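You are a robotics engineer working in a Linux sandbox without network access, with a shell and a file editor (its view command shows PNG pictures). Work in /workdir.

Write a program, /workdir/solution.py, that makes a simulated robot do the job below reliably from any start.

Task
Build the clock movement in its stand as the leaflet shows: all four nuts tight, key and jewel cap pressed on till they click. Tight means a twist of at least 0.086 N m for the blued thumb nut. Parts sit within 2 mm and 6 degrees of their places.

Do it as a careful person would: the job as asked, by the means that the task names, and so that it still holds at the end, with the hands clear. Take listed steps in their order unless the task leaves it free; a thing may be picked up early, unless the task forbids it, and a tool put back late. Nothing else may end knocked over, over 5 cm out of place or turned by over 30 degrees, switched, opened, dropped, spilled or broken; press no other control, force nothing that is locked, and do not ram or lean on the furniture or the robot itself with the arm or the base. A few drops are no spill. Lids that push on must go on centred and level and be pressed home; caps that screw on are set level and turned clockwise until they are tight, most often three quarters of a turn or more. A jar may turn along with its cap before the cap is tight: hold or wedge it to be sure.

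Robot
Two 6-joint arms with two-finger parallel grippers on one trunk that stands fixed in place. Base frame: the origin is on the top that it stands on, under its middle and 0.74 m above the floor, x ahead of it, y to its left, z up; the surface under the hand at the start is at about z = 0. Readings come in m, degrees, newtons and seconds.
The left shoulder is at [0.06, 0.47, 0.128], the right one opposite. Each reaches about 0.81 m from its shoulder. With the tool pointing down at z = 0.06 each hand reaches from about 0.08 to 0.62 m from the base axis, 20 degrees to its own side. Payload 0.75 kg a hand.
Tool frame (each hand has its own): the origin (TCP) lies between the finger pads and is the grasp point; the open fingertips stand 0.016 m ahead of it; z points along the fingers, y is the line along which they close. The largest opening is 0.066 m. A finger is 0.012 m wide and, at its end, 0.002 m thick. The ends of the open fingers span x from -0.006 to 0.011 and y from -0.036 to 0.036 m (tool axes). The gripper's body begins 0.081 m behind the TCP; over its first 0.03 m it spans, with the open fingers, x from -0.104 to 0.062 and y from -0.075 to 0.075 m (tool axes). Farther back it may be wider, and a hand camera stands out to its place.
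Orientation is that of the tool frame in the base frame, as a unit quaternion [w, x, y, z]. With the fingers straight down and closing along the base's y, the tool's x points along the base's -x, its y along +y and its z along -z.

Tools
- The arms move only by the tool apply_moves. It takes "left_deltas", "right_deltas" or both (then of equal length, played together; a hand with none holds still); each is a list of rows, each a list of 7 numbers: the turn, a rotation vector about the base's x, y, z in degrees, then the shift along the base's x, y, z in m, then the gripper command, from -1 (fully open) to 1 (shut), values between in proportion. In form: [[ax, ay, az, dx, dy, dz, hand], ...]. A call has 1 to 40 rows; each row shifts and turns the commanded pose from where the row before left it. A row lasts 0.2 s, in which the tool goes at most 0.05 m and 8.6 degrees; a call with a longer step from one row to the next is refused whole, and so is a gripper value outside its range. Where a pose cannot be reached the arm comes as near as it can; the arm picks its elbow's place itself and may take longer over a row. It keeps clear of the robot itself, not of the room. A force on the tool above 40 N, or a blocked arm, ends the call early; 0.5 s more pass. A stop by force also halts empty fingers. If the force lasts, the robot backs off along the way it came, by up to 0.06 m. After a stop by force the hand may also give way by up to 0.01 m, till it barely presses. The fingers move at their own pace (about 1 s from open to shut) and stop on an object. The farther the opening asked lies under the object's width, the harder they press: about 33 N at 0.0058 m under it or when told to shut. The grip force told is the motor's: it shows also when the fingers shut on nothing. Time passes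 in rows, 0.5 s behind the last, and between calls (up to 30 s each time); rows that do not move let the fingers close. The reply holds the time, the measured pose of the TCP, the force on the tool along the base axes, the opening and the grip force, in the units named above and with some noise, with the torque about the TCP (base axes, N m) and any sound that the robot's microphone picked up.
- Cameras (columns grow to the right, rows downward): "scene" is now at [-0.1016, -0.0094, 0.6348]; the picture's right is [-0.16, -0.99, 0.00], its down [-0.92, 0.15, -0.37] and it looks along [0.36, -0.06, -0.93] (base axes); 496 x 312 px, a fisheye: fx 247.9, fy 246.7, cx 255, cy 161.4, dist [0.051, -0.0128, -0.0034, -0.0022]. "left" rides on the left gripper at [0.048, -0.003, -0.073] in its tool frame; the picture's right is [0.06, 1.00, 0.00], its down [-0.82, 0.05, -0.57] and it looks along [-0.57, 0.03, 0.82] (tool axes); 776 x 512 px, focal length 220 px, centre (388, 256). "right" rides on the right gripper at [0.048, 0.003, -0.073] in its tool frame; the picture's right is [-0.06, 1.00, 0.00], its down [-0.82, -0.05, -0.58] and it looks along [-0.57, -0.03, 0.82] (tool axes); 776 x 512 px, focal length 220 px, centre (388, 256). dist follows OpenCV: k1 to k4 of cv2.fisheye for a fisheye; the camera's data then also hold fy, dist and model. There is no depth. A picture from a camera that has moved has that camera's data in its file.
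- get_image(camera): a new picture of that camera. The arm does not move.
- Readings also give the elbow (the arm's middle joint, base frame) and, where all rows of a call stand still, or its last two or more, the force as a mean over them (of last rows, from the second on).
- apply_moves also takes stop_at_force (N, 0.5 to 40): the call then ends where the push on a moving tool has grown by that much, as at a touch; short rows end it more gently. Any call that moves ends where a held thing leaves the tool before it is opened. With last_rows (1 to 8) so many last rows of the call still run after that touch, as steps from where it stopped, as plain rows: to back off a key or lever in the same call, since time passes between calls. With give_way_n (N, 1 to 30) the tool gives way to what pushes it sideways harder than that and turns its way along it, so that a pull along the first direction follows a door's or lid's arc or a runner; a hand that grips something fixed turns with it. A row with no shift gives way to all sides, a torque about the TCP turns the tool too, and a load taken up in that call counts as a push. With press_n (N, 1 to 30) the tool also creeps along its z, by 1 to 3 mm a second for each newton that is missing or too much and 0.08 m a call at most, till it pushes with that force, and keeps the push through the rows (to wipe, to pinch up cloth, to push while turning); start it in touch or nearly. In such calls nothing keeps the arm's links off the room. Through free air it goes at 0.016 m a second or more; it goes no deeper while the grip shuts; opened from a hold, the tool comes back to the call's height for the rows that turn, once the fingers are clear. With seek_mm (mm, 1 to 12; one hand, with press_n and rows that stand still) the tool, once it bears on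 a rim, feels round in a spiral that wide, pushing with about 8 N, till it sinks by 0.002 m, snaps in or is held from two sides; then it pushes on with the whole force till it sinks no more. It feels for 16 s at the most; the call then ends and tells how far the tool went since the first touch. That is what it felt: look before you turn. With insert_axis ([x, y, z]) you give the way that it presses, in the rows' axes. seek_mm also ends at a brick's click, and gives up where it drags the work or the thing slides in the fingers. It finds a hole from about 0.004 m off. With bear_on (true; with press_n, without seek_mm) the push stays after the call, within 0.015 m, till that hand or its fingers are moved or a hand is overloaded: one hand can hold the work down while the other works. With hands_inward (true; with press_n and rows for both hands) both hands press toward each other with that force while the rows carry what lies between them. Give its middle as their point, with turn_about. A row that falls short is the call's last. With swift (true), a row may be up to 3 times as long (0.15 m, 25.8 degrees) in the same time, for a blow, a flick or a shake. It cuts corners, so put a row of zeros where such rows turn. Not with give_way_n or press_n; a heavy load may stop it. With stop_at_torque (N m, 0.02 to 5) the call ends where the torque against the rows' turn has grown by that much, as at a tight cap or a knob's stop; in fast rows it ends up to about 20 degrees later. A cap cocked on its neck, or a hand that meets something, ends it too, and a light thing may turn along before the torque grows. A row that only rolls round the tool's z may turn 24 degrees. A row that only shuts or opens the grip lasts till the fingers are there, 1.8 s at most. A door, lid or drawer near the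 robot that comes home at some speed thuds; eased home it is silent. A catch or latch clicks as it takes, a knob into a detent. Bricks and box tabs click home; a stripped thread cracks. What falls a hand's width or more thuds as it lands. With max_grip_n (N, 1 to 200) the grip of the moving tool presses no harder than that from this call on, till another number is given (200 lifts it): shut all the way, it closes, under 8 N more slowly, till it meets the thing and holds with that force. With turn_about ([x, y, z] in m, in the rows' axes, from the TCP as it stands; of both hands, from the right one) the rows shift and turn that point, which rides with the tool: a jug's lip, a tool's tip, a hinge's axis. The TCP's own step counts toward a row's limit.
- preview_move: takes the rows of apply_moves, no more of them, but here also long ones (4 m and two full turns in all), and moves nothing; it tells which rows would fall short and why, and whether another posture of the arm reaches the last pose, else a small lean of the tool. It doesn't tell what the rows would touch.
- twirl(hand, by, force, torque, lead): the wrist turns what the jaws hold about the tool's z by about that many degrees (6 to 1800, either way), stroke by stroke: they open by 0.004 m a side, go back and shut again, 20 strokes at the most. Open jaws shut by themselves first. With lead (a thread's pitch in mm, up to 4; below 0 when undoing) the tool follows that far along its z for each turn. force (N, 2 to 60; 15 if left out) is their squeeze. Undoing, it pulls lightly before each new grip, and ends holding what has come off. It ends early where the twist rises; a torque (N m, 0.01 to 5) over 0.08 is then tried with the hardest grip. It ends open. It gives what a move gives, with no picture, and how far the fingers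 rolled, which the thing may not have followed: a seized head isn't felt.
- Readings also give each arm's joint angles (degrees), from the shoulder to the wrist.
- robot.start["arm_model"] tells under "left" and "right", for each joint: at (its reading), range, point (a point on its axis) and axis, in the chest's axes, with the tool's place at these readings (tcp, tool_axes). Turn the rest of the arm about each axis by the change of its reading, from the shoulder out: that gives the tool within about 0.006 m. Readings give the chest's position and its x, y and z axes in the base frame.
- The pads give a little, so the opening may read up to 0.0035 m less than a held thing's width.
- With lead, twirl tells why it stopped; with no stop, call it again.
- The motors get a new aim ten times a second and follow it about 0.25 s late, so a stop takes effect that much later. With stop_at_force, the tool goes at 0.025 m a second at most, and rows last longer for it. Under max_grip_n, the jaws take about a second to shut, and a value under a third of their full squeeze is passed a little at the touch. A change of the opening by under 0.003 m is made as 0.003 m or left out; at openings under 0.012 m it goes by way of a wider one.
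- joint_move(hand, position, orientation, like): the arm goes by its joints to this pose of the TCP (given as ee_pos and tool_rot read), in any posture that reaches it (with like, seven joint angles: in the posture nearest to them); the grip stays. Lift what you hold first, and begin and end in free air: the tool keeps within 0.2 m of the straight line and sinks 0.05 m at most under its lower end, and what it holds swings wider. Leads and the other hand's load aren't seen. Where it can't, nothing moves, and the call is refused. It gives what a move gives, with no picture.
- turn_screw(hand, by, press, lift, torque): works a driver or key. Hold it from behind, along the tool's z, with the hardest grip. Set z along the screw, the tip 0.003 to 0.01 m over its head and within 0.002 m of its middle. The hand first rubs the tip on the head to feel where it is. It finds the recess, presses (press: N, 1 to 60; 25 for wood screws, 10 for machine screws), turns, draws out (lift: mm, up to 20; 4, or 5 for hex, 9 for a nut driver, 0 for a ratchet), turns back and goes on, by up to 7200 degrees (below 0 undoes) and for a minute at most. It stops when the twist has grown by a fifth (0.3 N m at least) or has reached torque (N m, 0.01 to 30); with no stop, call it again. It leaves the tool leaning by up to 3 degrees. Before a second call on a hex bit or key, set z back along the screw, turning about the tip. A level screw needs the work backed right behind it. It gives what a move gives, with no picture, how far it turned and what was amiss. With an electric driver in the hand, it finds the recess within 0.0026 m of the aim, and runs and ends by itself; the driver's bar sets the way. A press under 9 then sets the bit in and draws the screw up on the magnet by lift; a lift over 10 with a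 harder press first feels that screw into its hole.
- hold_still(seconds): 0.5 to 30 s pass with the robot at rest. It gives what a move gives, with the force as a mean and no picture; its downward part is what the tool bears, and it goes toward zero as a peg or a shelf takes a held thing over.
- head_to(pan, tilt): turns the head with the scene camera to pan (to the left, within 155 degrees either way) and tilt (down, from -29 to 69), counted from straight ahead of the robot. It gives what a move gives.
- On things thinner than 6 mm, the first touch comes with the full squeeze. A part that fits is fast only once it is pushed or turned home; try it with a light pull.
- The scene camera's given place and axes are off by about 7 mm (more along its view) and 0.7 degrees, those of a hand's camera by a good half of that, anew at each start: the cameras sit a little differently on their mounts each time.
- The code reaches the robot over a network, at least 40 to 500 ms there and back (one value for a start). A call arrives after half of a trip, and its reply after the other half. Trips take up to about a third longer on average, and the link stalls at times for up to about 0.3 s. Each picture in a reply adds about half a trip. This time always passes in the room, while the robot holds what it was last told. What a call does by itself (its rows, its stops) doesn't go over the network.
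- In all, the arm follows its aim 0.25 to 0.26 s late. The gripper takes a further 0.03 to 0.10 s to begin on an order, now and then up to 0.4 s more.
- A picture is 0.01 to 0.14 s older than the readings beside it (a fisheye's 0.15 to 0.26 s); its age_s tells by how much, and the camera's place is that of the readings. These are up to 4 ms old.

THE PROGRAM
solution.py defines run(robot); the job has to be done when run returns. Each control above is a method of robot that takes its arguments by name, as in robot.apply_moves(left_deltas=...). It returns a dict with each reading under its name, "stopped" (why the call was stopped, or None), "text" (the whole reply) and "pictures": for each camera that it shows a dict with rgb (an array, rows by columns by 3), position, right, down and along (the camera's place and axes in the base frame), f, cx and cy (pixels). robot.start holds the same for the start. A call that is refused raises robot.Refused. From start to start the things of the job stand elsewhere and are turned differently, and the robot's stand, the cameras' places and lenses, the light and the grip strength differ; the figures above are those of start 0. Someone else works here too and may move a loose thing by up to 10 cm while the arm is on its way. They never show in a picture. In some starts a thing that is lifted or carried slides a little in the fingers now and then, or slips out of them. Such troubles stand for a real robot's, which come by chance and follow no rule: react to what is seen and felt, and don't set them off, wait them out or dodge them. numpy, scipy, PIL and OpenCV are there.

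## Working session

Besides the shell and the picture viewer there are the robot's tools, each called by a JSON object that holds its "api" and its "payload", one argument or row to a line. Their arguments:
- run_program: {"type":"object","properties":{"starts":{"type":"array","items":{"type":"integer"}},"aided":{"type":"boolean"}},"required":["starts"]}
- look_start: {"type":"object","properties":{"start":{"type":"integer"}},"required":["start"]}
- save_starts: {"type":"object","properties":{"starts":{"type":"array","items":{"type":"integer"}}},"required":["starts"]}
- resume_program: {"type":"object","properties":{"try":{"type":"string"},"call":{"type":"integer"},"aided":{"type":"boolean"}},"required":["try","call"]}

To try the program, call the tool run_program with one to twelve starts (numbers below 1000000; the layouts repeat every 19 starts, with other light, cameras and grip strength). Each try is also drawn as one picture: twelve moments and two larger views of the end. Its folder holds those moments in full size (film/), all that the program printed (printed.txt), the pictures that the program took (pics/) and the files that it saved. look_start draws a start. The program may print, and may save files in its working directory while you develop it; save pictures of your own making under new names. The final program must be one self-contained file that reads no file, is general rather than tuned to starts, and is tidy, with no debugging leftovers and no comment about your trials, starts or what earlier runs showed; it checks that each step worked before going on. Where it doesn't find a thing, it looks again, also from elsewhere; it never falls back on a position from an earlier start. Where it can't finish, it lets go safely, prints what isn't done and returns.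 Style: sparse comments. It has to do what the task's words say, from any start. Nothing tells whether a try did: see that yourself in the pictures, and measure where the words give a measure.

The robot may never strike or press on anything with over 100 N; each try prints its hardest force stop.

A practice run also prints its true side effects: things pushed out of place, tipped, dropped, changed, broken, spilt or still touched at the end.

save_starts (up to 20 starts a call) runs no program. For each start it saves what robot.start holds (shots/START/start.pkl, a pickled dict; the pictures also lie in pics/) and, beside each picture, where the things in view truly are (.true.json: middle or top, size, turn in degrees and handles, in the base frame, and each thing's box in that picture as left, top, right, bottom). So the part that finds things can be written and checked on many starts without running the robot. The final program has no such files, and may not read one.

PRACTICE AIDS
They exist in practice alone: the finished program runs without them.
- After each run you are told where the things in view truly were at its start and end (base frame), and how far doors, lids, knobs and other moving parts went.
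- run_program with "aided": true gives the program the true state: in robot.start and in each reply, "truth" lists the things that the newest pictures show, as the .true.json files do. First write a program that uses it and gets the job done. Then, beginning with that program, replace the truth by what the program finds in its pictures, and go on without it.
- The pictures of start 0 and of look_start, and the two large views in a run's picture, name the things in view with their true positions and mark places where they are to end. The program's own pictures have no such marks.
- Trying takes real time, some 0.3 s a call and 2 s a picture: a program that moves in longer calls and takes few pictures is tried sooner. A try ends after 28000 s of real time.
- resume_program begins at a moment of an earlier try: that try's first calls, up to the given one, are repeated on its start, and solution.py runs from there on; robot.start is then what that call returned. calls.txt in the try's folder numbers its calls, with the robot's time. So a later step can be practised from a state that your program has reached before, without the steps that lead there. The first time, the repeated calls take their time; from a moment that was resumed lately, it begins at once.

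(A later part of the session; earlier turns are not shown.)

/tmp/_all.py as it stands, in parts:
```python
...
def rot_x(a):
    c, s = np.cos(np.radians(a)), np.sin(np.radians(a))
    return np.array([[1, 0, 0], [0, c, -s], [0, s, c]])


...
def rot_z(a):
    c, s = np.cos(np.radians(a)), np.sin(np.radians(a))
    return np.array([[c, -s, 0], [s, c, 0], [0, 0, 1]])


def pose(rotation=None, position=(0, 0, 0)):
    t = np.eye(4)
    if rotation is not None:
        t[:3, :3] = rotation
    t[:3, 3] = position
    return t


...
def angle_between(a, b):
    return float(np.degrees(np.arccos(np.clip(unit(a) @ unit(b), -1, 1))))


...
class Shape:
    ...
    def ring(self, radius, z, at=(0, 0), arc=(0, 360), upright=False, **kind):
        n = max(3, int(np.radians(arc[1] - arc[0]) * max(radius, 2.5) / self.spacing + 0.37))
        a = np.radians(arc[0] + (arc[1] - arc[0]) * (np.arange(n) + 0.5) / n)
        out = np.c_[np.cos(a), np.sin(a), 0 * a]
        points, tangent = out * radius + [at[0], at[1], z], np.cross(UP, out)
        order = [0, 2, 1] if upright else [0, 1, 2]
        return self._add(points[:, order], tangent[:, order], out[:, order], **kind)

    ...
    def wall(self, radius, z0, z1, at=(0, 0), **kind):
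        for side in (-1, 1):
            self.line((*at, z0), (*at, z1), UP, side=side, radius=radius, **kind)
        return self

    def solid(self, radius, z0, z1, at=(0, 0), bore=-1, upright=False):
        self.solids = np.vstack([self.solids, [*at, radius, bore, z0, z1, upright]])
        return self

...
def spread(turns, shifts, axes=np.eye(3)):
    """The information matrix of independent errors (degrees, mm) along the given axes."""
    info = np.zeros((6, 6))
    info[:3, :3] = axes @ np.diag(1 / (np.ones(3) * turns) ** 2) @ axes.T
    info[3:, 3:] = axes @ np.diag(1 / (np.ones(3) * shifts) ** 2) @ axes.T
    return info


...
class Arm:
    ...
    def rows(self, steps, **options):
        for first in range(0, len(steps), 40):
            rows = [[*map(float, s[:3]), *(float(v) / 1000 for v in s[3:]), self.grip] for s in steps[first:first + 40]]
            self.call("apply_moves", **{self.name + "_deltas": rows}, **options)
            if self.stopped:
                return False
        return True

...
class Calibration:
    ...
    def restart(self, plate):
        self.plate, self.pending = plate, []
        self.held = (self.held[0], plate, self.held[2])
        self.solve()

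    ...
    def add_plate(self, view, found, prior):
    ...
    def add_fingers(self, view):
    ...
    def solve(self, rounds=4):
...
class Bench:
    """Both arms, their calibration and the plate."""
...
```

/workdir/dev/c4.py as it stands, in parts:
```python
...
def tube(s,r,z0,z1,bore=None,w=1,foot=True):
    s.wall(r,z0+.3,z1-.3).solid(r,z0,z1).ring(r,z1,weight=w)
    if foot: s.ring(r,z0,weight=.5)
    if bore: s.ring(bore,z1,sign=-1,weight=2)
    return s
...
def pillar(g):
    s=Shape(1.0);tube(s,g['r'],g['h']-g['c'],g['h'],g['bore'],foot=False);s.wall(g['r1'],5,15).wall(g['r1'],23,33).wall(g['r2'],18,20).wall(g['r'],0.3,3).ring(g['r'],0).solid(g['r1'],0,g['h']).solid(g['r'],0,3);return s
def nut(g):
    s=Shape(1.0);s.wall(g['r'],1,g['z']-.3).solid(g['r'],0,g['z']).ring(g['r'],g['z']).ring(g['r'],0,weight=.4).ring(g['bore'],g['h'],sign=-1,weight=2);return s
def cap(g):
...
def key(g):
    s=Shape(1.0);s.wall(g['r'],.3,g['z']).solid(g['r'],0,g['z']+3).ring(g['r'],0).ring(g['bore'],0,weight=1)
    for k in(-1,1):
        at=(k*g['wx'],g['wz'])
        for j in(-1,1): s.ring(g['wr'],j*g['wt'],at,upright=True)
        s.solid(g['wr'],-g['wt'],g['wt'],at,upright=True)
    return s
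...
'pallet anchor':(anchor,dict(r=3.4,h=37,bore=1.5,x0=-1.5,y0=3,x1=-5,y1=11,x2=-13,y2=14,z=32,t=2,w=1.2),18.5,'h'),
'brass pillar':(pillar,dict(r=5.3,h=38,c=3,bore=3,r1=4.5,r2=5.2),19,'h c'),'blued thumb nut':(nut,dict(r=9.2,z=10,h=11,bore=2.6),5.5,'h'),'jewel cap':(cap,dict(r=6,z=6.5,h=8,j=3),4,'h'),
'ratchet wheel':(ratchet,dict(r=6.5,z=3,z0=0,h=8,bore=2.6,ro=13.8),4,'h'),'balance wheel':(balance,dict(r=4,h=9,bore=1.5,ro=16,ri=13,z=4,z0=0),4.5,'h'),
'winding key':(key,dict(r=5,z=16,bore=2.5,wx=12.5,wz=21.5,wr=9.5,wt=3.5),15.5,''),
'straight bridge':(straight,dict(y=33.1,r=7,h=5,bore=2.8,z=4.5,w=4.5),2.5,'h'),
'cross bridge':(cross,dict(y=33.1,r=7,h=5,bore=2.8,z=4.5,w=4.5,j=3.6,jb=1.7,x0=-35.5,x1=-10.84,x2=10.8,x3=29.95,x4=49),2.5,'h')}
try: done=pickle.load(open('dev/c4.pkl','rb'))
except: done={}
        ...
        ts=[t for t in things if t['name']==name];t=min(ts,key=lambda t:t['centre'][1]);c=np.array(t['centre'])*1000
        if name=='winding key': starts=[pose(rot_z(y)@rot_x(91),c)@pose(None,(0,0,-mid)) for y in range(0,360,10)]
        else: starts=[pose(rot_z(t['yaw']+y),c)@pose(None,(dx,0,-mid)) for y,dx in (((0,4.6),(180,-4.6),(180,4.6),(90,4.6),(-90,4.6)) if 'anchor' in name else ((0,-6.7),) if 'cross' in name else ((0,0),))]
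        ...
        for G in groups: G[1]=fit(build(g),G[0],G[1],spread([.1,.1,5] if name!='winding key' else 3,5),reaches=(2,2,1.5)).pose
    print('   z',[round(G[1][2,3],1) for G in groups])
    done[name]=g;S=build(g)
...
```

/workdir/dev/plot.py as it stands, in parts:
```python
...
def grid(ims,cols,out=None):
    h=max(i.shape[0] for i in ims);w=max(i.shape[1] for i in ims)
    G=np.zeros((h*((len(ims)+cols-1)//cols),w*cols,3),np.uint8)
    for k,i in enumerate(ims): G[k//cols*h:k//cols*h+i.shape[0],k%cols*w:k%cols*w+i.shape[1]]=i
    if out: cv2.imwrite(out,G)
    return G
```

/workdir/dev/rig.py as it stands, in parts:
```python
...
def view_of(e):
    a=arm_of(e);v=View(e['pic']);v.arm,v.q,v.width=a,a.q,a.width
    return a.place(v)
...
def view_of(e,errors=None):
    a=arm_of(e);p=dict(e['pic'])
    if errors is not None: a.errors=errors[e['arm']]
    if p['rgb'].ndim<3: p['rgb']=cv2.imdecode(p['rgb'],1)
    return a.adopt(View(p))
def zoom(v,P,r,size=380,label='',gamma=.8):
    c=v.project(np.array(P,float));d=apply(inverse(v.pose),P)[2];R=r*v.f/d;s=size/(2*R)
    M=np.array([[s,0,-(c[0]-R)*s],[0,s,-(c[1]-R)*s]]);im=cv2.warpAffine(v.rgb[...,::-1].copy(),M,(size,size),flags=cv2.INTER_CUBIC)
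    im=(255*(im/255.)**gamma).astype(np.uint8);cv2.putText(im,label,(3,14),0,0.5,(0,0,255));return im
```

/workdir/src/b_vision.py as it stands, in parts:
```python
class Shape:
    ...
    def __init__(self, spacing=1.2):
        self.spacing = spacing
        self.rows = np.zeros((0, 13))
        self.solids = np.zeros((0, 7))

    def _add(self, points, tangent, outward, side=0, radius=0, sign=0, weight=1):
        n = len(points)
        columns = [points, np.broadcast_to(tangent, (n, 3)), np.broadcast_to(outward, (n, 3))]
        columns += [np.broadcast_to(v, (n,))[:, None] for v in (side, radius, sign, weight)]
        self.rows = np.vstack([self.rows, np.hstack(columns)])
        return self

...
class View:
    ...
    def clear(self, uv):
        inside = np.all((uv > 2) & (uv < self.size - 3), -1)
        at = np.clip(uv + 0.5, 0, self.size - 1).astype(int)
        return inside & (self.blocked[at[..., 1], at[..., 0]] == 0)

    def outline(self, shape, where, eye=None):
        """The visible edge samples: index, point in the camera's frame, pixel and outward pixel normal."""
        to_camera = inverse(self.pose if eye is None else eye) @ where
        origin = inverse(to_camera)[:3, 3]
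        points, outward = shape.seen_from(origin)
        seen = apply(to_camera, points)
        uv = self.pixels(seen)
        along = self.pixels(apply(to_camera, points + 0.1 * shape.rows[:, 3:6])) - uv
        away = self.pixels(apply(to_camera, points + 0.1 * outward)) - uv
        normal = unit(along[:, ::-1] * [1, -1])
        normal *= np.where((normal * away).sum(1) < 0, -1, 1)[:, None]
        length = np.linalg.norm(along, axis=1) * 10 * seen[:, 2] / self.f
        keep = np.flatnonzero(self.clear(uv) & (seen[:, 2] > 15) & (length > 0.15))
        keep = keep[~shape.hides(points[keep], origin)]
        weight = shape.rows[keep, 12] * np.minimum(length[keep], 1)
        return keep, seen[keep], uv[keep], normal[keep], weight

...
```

View /workdir/v/a.png

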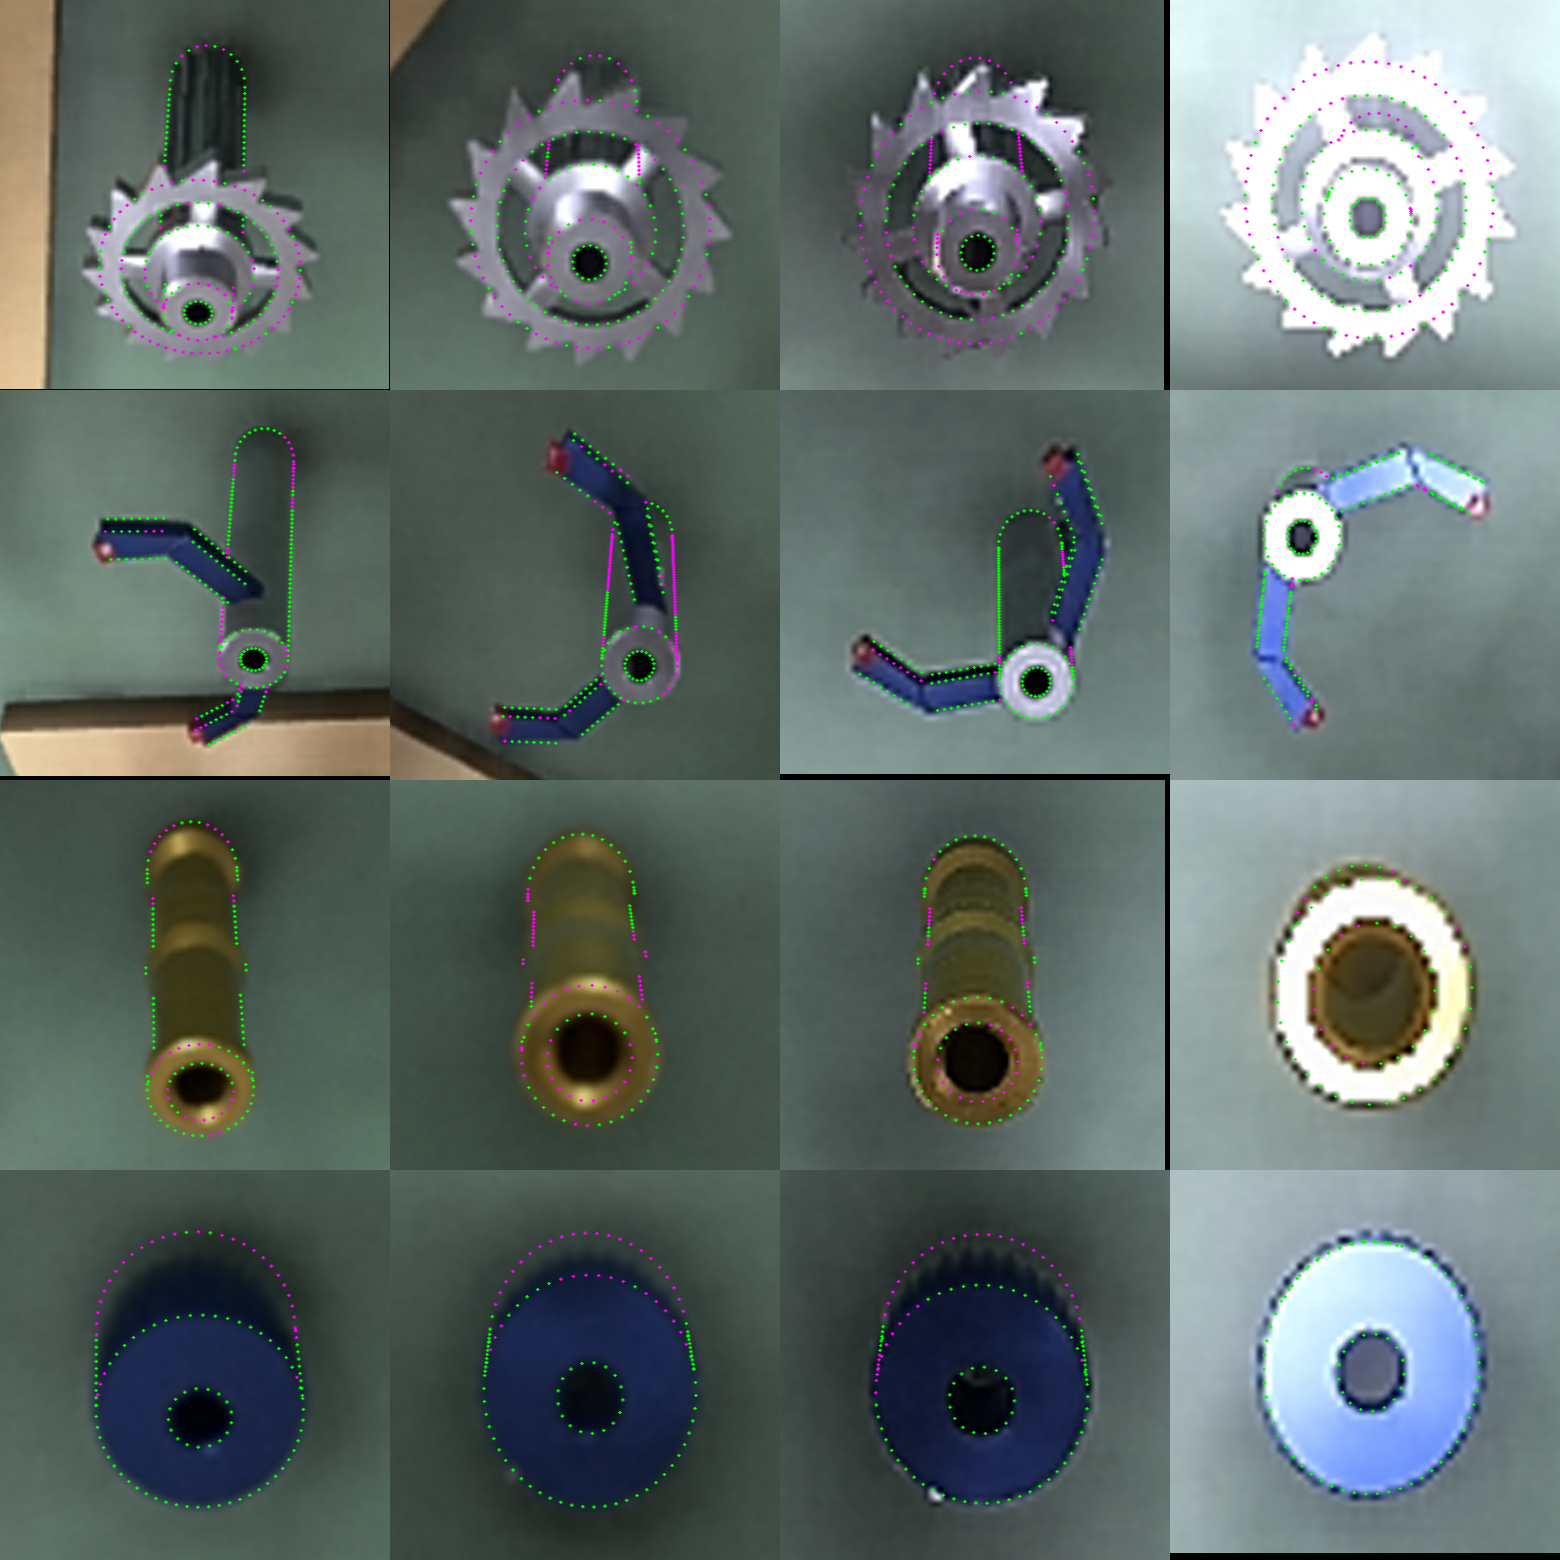

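```bash
cd /workdir; python - <<'E'
s=open('dev/c4.py').read()
s=s.replace("s.wall(g['r'],1,g['z']-.3).solid(g['r'],0,g['z']).ring(g['r'],g['z']).ring(g['r'],0,weight=.4)","s.wall(g['r'],g['z0'],10.7).solid(g['r'],g['z0'],11).ring(g['r'],11).ring(g['r'],g['z0'],weight=.4)").replace("dict(r=9.2,z=10,","dict(r=9.2,z0=3,")
s=s.replace("tube(s,g['r'],g['h']-g['c'],g['h'],g['bore'],foot=False);s.wall(g['r1'],5,15).wall(g['r1'],23,33).wall(g['r2'],18,20).wall(g['r'],0.3,3).ring(g['r'],0).solid(g['r1'],0,g['h']).solid(g['r'],0,3)",
 "s.ring(g['r'],g['zt']).solid(g['r'],35,g['zt']).ring(g['bore'],g['zb'],sign=-1,weight=1.5).wall(g['r'],35,g['zt']);s.wall(g['r1'],5,15).wall(g['r1'],23,33).wall(g['r2'],18,20).wall(g['r'],0.5,3).ring(g['r'],0.4).solid(g['r1'],0,35).solid(g['r'],0.4,3)").replace(".solid(g['r'],35,g['zt'])",".solid(g['r'],35,g['zt'],bore=g['bore']+.2)").replace("dict(r=5.3,h=38,","dict(zt=37.5,zb=37.5,r=5.3,h=38,").replace("19,'h c')","19,'h c zt')")
open('dev/c4.py','w').write(s)
E
python dev/c4.py pillar nut 2>&1 | cut -c1-260; cp v/a.png v/b.png; python dev/c4.py cap ratchet balance key 2>&1 | cut -c1-260; cp v/a.png v/c.png; python dev/c4.py bridge 2>&1 | cut -c1-260; python - <<'E'
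import cv2,numpy as np
a=np.vstack([cv2.resize(m,(1200,int(m.shape[0]*1200/m.shape[1])),interpolation=cv2.INTER_AREA) for m in (cv2.imread(f'/workdir/v/{k}.png') for k in 'ca')]);cv2.imwrite('/workdir/v/a.png',a)
E
```

```text
brass pillar 6 scan 0.67 fit 0.58 vs truth [-3.51 -0.87  0.31] yaw 13.0 13.0 tilt 0.3
brass pillar 9 scan 0.67 fit 0.59 vs truth [ 3.73  3.63 -0.14] yaw 93.0 93.0 tilt 0.2
zb=38.10(0.09) r=5.45(0.02) bore=3.43(0.03) r1=4.75(0.05) r2=5.58(0.12)  [] score [0.77 0.61 0.47 0.66 0.86 0.71 0.52 0.87 0.84 0.78 0.78 0.59 0.86 0.8  0.58 0.83 0.75]
   z [np.float64(0.1), np.float64(-0.3)]
blued thumb nut 6 scan 0.77 fit 0.75 vs truth [-3.11 -0.91 -0.34] yaw 47.0 47.0 tilt 0.2
blued thumb nut 9 scan 0.70 fit 0.74 vs truth [ 2.83  4.09 -0.91] yaw -84.0 -84.0 tilt 0.0
r=8.99(0.02) z0=3.86(0.20) bore=2.77(0.02) z=10.97(2.00)  [] score [0.84 0.77 0.68 0.76 0.94 0.8  0.77 0.94 0.94 0.86 0.86 0.82 0.85 0.9  0.88 0.74 0.86 0.86]
   z [np.float64(0.1), np.float64(-0.4)]
escape wheel 6 scan 0.41 fit 0.54 vs truth [-0.27 -1.05 -1.38] yaw -173.0 -173.0 tilt 0.1
escape wheel 9 scan 0.43 fit 0.57 vs truth [-5.65  2.44  0.17] yaw 122.0 122.0 tilt 0.3
z=31.63(0.07) t=2.00(2.00) r=3.48(0.03) bore=1.41(0.02) ro=10.36(0.05) ri=8.07(0.02) cr=5.66(0.04) ch=1.00(2.00) pr=4.46(0.06)  [] score [0.62 0.62 0.61 0.59 0.69 0.54 0.63 0.74 0.75 0.77 0.65 0.65 0.68 0.6  0.58 0.65 0.65]
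   z [np.float64(-0.9), np.float64(0.7)]
jewel cap 6 scan 0.76 fit 0.57 vs truth [-2.54 -1.31  0.31] yaw -65.0 -65.0 tilt 0.0
jewel cap 9 scan 0.11 fit 0.09 vs truth [ 3.48  3.86 -2.52] yaw 20.0 20.0 tilt 0.0
r=5.45(0.03) z=7.66(0.15) j=2.73(0.04)  [] score [0.85 0.72 0.63 0.68 0.75 0.72 0.74 0.72 0.7 ]
   z [np.float64(0.4)]
ratchet wheel 6 scan 0.33 fit 0.42 vs truth [-1.5  -1.26 -0.33] yaw -97.0 -97.0 tilt 0.6
ratchet wheel 9 scan 0.21 fit 0.30 vs truth [-2.69  4.77  1.06] yaw -144.0 -144.0 tilt 0.6
r=6.44(0.03) z=3.61(0.09) z0=0.74(0.14) bore=2.64(0.03) ro=14.52(0.03)  [] score [0.52 0.66 0.67 0.54 0.5  0.51 0.74 0.44 0.51 0.56 0.42 0.54 0.43 0.56 0.47 0.36 0.39]
   z [np.float64(-0.8), np.float64(8.4)]
balance wheel 6 scan 0.75 fit 0.70 vs truth [-1.05 -1.49  0.19] yaw 83.0 83.0 tilt 0.5
balance wheel 9 scan 0.62 fit 0.57 vs truth [-2.6   2.94  1.51] yaw 19.0 19.0 tilt 0.3
r=4.24(0.03) bore=1.52(0.02) ro=16.04(0.02) ri=13.20(0.02) z=6.10(0.06) z0=3.00(0.15)  [] score [0.91 0.88 0.88 0.85 0.96 0.84 0.85 0.91 0.93 0.87 0.86 0.85 0.3  0.91 0.86 0.77 0.82 0.77]
   z [np.float64(-1.5), np.float64(7.9)]
winding key 6 scan 0.63 fit 0.54 vs truth [-0.57 -0.19 -1.58] yaw -0.7 0.0 tilt 95.9
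winding key 9 scan 0.46 fit 0.35 vs truth [-1.22  8.   -1.22] yaw -123.0 -125.0 tilt 89.1
r=4.62(0.04) z=16.00(2.00) bore=4.31(0.10) wx=12.64(0.02) wz=22.01(0.05) wr=9.25(0.02) wt=2.89(0.06)  [] score [0.73 0.65 0.71 0.72 0.69 0.62 0.53 0.76 0.75 0.5  0.56 0.56 0.57]
   z [np.float64(4.5), np.float64(4.3)]
straight bridge 9 scan 0.53 fit 0.57 vs truth [0.67 4.32 0.24] yaw -90.3 -91.0 tilt 0.5
y=33.23(0.04) r=6.77(0.02) bore=2.88(0.02) z=4.63(0.08) w=4.80(0.02)  [] score [0.89 0.69 0.73 0.71 0.89 0.75 0.79 0.86 0.86]
   z [np.float64(17.9)]
cross bridge 6 scan 0.57 fit 0.55 vs truth [-1.2   5.91 -0.82] yaw -95.8 -95.0 tilt 0.1
cross bridge 9 scan 0.45 fit 0.52 vs truth [ 1.6  11.22 -0.62] yaw -90.2 -91.0 tilt 0.3
y=33.21(0.02) r=6.83(0.01) bore=2.83(0.02) z=4.56(0.04) w=4.90(0.01) j=3.71(0.01) jb=1.94(0.02) x0=-35.62(0.04) x1=-10.91(0.03) x2=10.87(0.03) x3=30.11(0.03) x4=49.25(0.04)  [] score [0.76 0.61 0.67 0.6  0.62 0.68 0.77 0.75 0.79 0.71 0.78 0.69 0.83 0.74 0.78 0
   z [np.float64(17.7), np.float64(17.8)]
```

View /workdir/v/a.png

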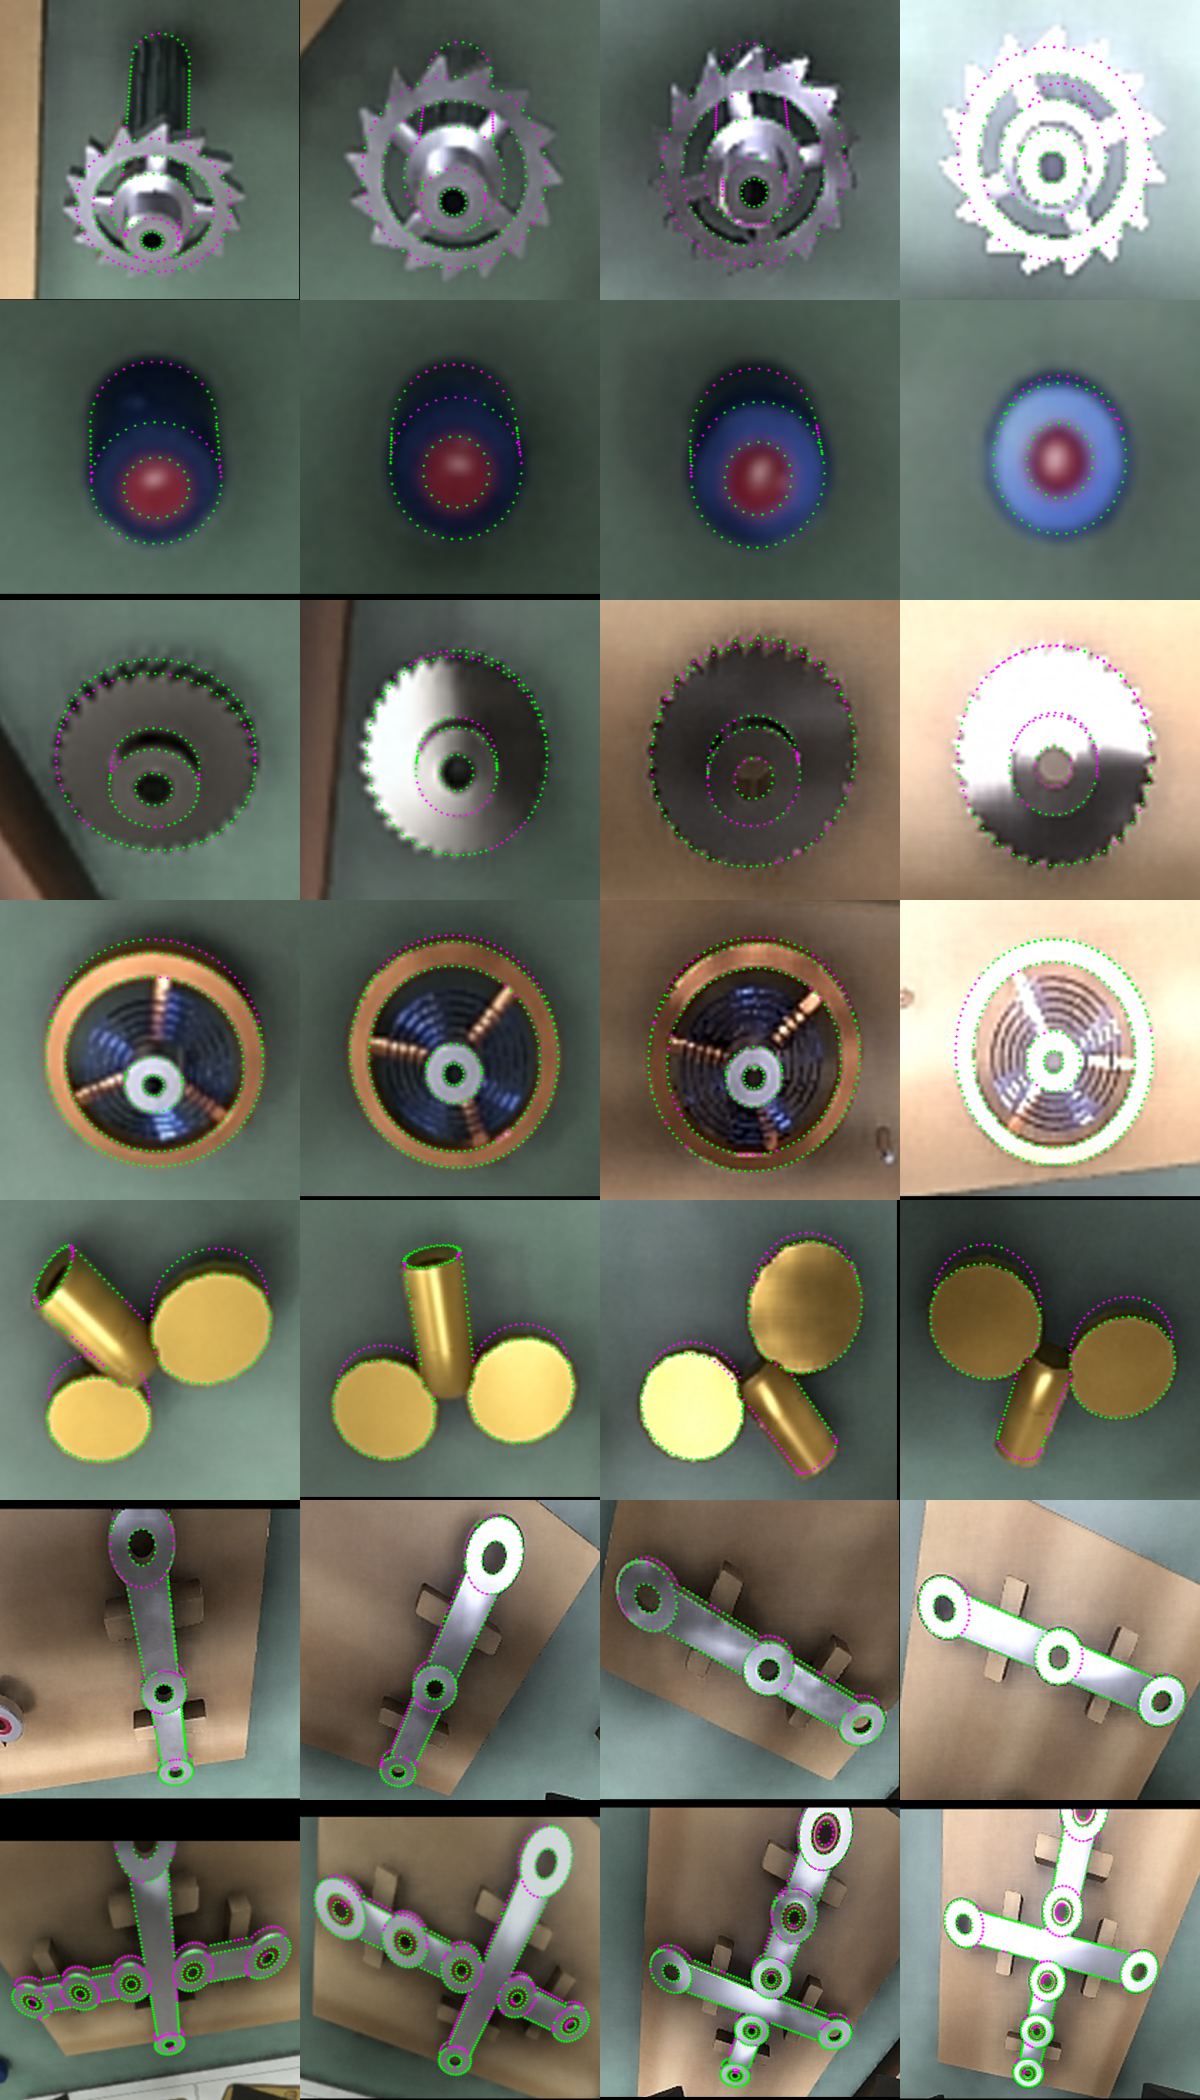

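```bash
cd /workdir; cat > dev/t1.py <<'E'
import sys;sys.path.insert(0,'/workdir/dev')
from rig import *
log,things=pickle.load(open(f'runs/009_start6/log.pkl','rb'))
t=[t for t in things if t['name']=='winding key'][0]
E=[e for e in log if e['tag']=='winding key']
grid([zoom(view_of(E[i]),np.array(t['centre'])*1000,25,500,gamma=.5) for i in (1,3,5,6,7,8)],3,'v/a.png')
class R: 
    start=pickle.load(open('shots/0/start.pkl','rb'))
for s in (6,9):
    log,things=pickle.load(open(f'runs/009_start{s}/log.pkl','rb'))
    E=[e for e in log if e['tag'] in('cal','survey')];err={n:log[-1]['state'][n]['errors'] for n in('left','right')}
    V=[view_of(e,err) for e in E]
    for k in (1,1.003,1.006,1.009):
        b=Bench(R);C=b.calibration;C.restart(log[-1]['plate'])
        S=copy.deepcopy(PLATE);S.rows[:,:3]*=k;S.rows[:,10]*=k;S.solids[:,[0,1,2,4,5]]*=k
        for a in b.arms:a.errors=err[a.name].copy()
        for i,v in enumerate(V):
            v.arm=[a for a in b.arms if a.name==v.arm.name][0]
            if i<4: C.add_fingers(v)
            pr=spread(1,3);F=fit(S,[v],log[-1]['plate'],pr)
            if F.score>.55 and F.seen>.5: C.add_plate(v,F,pr)
        C.solve();chi=np.array([m@np.linalg.solve(n,m) for m,s_,n in (t() for t in C.pending)])
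        print(s,k,len(chi),'chi2 %.1f median %.1f'%(np.minimum(chi,20).sum(),np.median(chi)),gap(C.plate,pose(rot_z(-90))))
E
python dev/t1.py
```

```text
6 1 31 chi2 56.3 median 1.5 [ -0.05   0.1   -0.24 288.34  -0.65  23.66]
6 1.003 31 chi2 88.3 median 2.2 [ -0.04   0.08  -0.24 288.64  -0.63  23.59]
6 1.006 31 chi2 149.4 median 4.0 [ -0.04   0.06  -0.24 288.93  -0.62  23.51]
6 1.009 31 chi2 234.3 median 5.5 [ -0.03   0.05  -0.24 289.21  -0.61  23.42]
9 1 32 chi2 160.8 median 3.8 [  0.15  -0.06   0.78 240.54 -96.56  24.07]
9 1.003 32 chi2 202.4 median 4.4 [  0.15  -0.07   0.79 240.79 -96.62  24.02]
9 1.006 32 chi2 249.9 median 5.9 [  0.16  -0.08   0.8  241.01 -96.68  23.95]
9 1.009 32 chi2 301.1 median 8.2 [  0.17  -0.09   0.8  241.17 -96.71  23.9 ]
```

View /workdir/v/a.png

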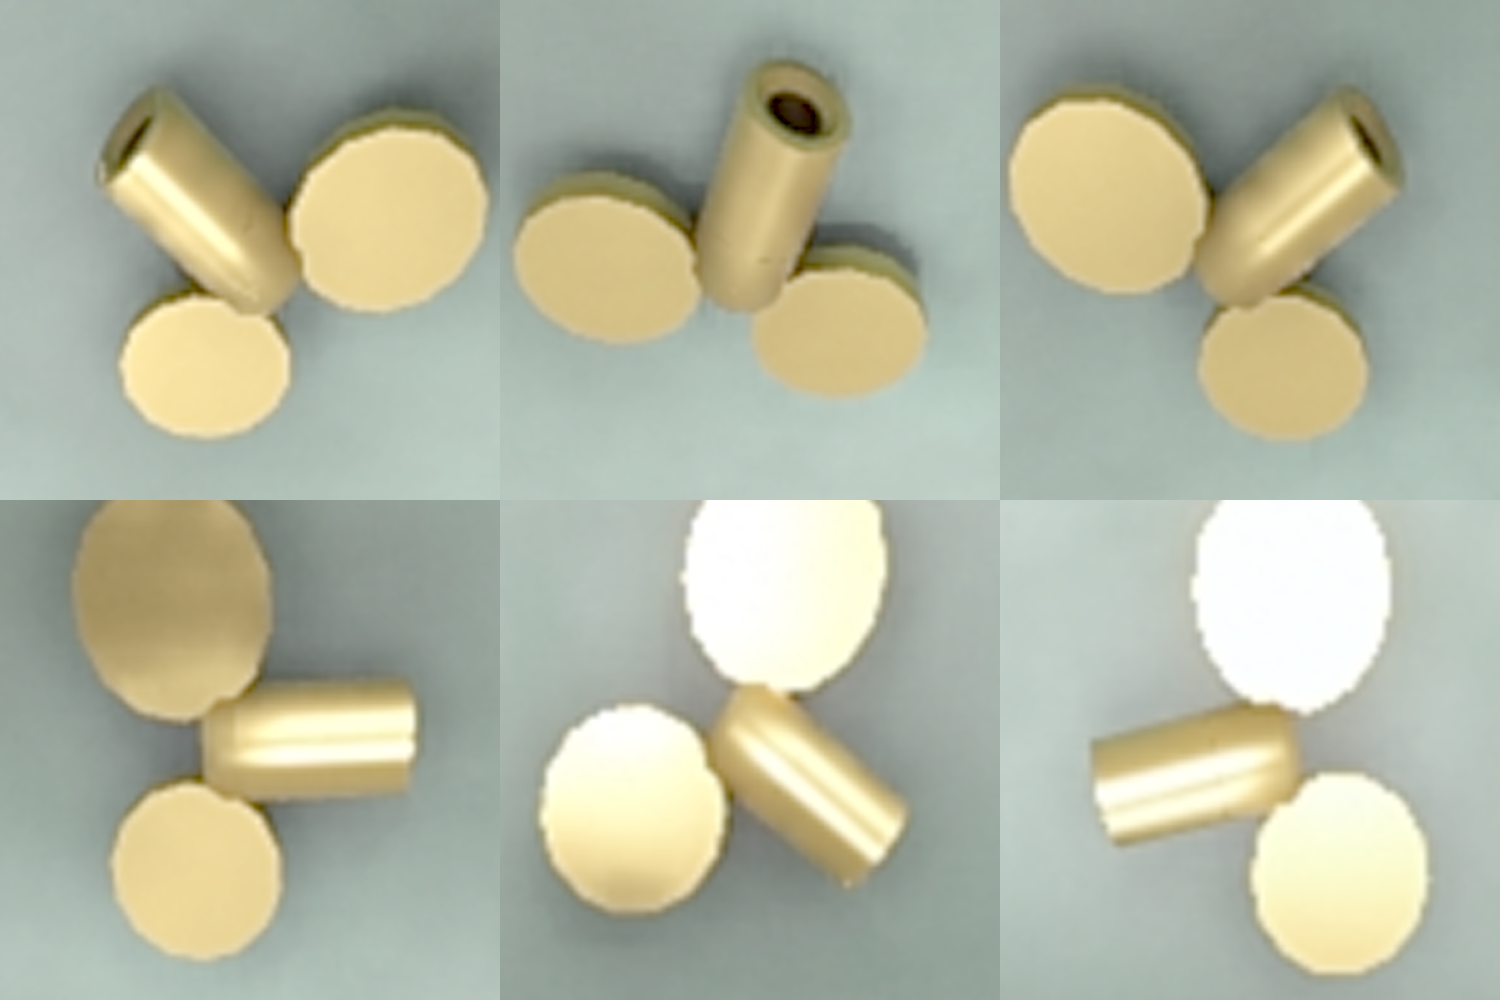

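```bash
cd /workdir; python - <<'E'
import pickle
d=pickle.load(open('dev/c4.pkl','rb'));d.pop('winding key');pickle.dump(d,open('dev/c4.pkl','wb'))
s=open('dev/c4.py').read()
s=s.replace(".ring(g['bore'],0,weight=1)",".ring(2.5,1,weight=.0001).ring(g['tr'],g['tz'],weight=.7).solid(g['tr'],0,g['tz'])").replace("g['z']+3)","g['z'])").replace("dict(r=5,z=16,bore=2.5,wx=12.5,wz=21.5,wr=9.5,wt=3.5)","dict(r=4.8,z=16,tr=3.3,tz=20,wx=12.64,wz=22,wr=9.25,wt=1.6)")
s=s.replace("pose(rot_z(y)@rot_x(91),c)@pose(None,(0,0,-mid)) for y in range(0,360,10)","pose(rot_z(y)@rot_x(91)@rot_z(r),c)@pose(None,(0,0,-mid)) for y in range(0,360,10) for r in(-9,0,9)").replace("15.5,'')","15.5,'z')")
s=s.replace("print('   z',","print('   tilt',[(round(angle_between(G[1][:3,2],UP),1),round(angle_between(G[1][:3,0],UP),1)) for G in groups],'   z',")
open('dev/c4.py','w').write(s)
E
python dev/c4.py key 2>&1 | cut -c1-260;python dev/c4.py key 2>&1 | cut -c1-260
```

```text
winding key 6 scan 0.75 fit 0.65 vs truth [-0.52  0.05 -0.17] yaw -0.7 0.0 tilt 91.6
winding key 9 scan 0.50 fit 0.40 vs truth [-0.73  7.58  0.55] yaw -122.8 -125.0 tilt 89.6
r=4.66(0.04) tr=2.88(0.19) tz=20.19(0.12) wx=12.65(0.02) wz=22.30(0.05) wr=9.26(0.01) wt=0.12(0.04)  [] score [0.81 0.71 0.81 0.69 0.79 0.73 0.74 0.79 0.77 0.68 0.8  0.78 0.81]
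   tilt [(92.0, 90.2), (89.6, 90.9)]    z [np.float64(6.8), np.float64(6.8)]
winding key 6 scan 0.76 fit 0.73 vs truth [-0.54  0.27  1.22] yaw -0.6 0.0 tilt 91.6
winding key 9 scan 0.48 fit 0.48 vs truth [-0.51  7.48  1.8 ] yaw -124.5 -125.0 tilt 90.7
r=4.49(0.04) tr=2.31(0.18) tz=20.04(0.10) wx=12.62(0.02) wz=22.16(0.05) wr=9.24(0.01) wt=0.00(0.03)  [] score [0.81 0.74 0.83 0.73 0.81 0.76 0.76 0.8  0.77 0.78 0.81 0.82 0.8 ]
   tilt [(91.8, 90.2), (89.6, 89.6)]    z [np.float64(6.9), np.float64(6.4)]
```

View /workdir/v/a.png

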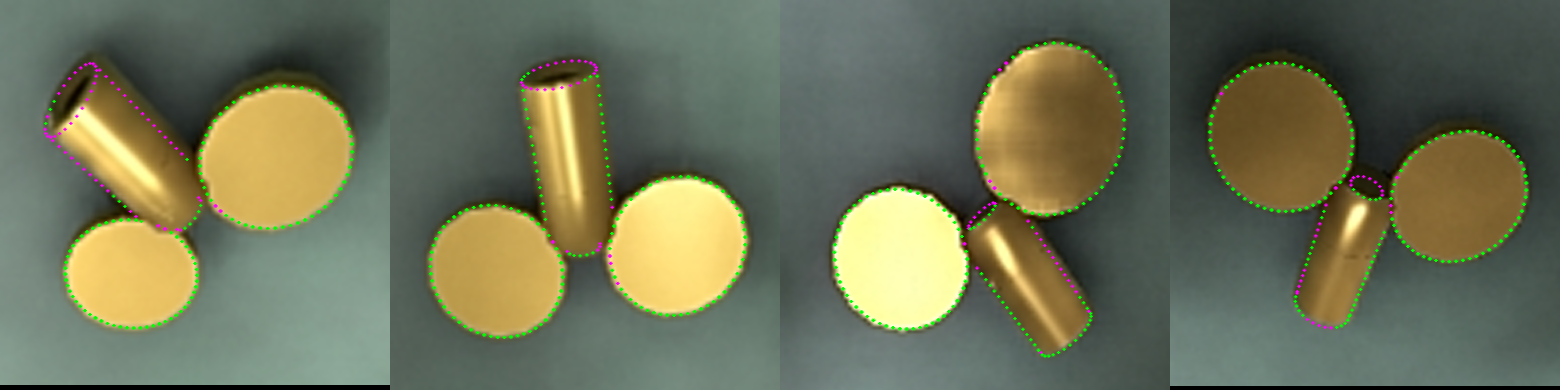

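```bash
cd /workdir; python - <<'E'
s=open('src/b_vision.py').read()
s=s.replace("np.zeros((0, 13))","np.zeros((0, 16))").replace("sign=0, weight=1):","sign=0, weight=1, face=(0, 0, 0)):")
s=s.replace("np.hstack(columns)])","np.hstack(columns + [np.broadcast_to(face, (n, 3))])])")
s=s.replace('''        keep = np.flatnonzero(self.clear(uv) & (seen[:, 2] > 15) & (length > 0.15))
''','''        facing = (shape.rows[:, 13:] * (origin - points)).sum(1) >= 0
        keep = np.flatnonzero(self.clear(uv) & facing & (seen[:, 2] > 15) & (length > 0.15))
''')
open('src/b_vision.py','w').write(s)
s=open('dev/c4.py').read()
s=s.replace("at,upright=True)\n        s.solid","at,upright=True,face=(0,j,0))\n        s.solid").replace("15.5,'z')","15.5,'z wt')").replace("wt=1.6","wt=1.8")
open('dev/c4.py','w').write(s)
import pickle
d=pickle.load(open('dev/c4.pkl','rb'));d.pop('winding key');pickle.dump(d,open('dev/c4.pkl','wb'))
E
python dev/c4.py key 2>&1 | cut -c1-260;python dev/c4.py key 2>&1 | cut -c1-260
```

```text
winding key 6 scan 0.75 fit 0.73 vs truth [-0.53  0.11 -0.33] yaw -0.7 0.0 tilt 92.0
winding key 9 scan 0.47 fit 0.46 vs truth [-0.7   7.62  0.23] yaw -122.9 -125.0 tilt 90.1
r=4.74(0.03) tr=3.87(0.15) tz=20.07(0.09) wx=12.64(0.02) wz=22.18(0.05) wr=9.24(0.02)  [] score [0.78 0.81 0.84 0.8  0.76 0.8  0.72 0.74 0.75 0.63 0.73 0.74 0.79]
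   tilt [(92.2, 90.3), (90.1, 91.5)]    z [np.float64(5.3), np.float64(5.3)]
winding key 6 scan 0.74 fit 0.74 vs truth [-0.51  0.26 -0.33] yaw -0.8 0.0 tilt 92.2
winding key 9 scan 0.47 fit 0.47 vs truth [-0.58  7.58  0.15] yaw -122.9 -125.0 tilt 90.0
r=4.74(0.03) tr=3.87(0.15) tz=20.08(0.09) wx=12.65(0.02) wz=22.19(0.05) wr=9.25(0.02)  [] score [0.78 0.81 0.84 0.8  0.76 0.8  0.72 0.74 0.75 0.59 0.72 0.73 0.79]
   tilt [(92.3, 90.3), (90.1, 91.8)]    z [np.float64(5.3), np.float64(5.1)]
```

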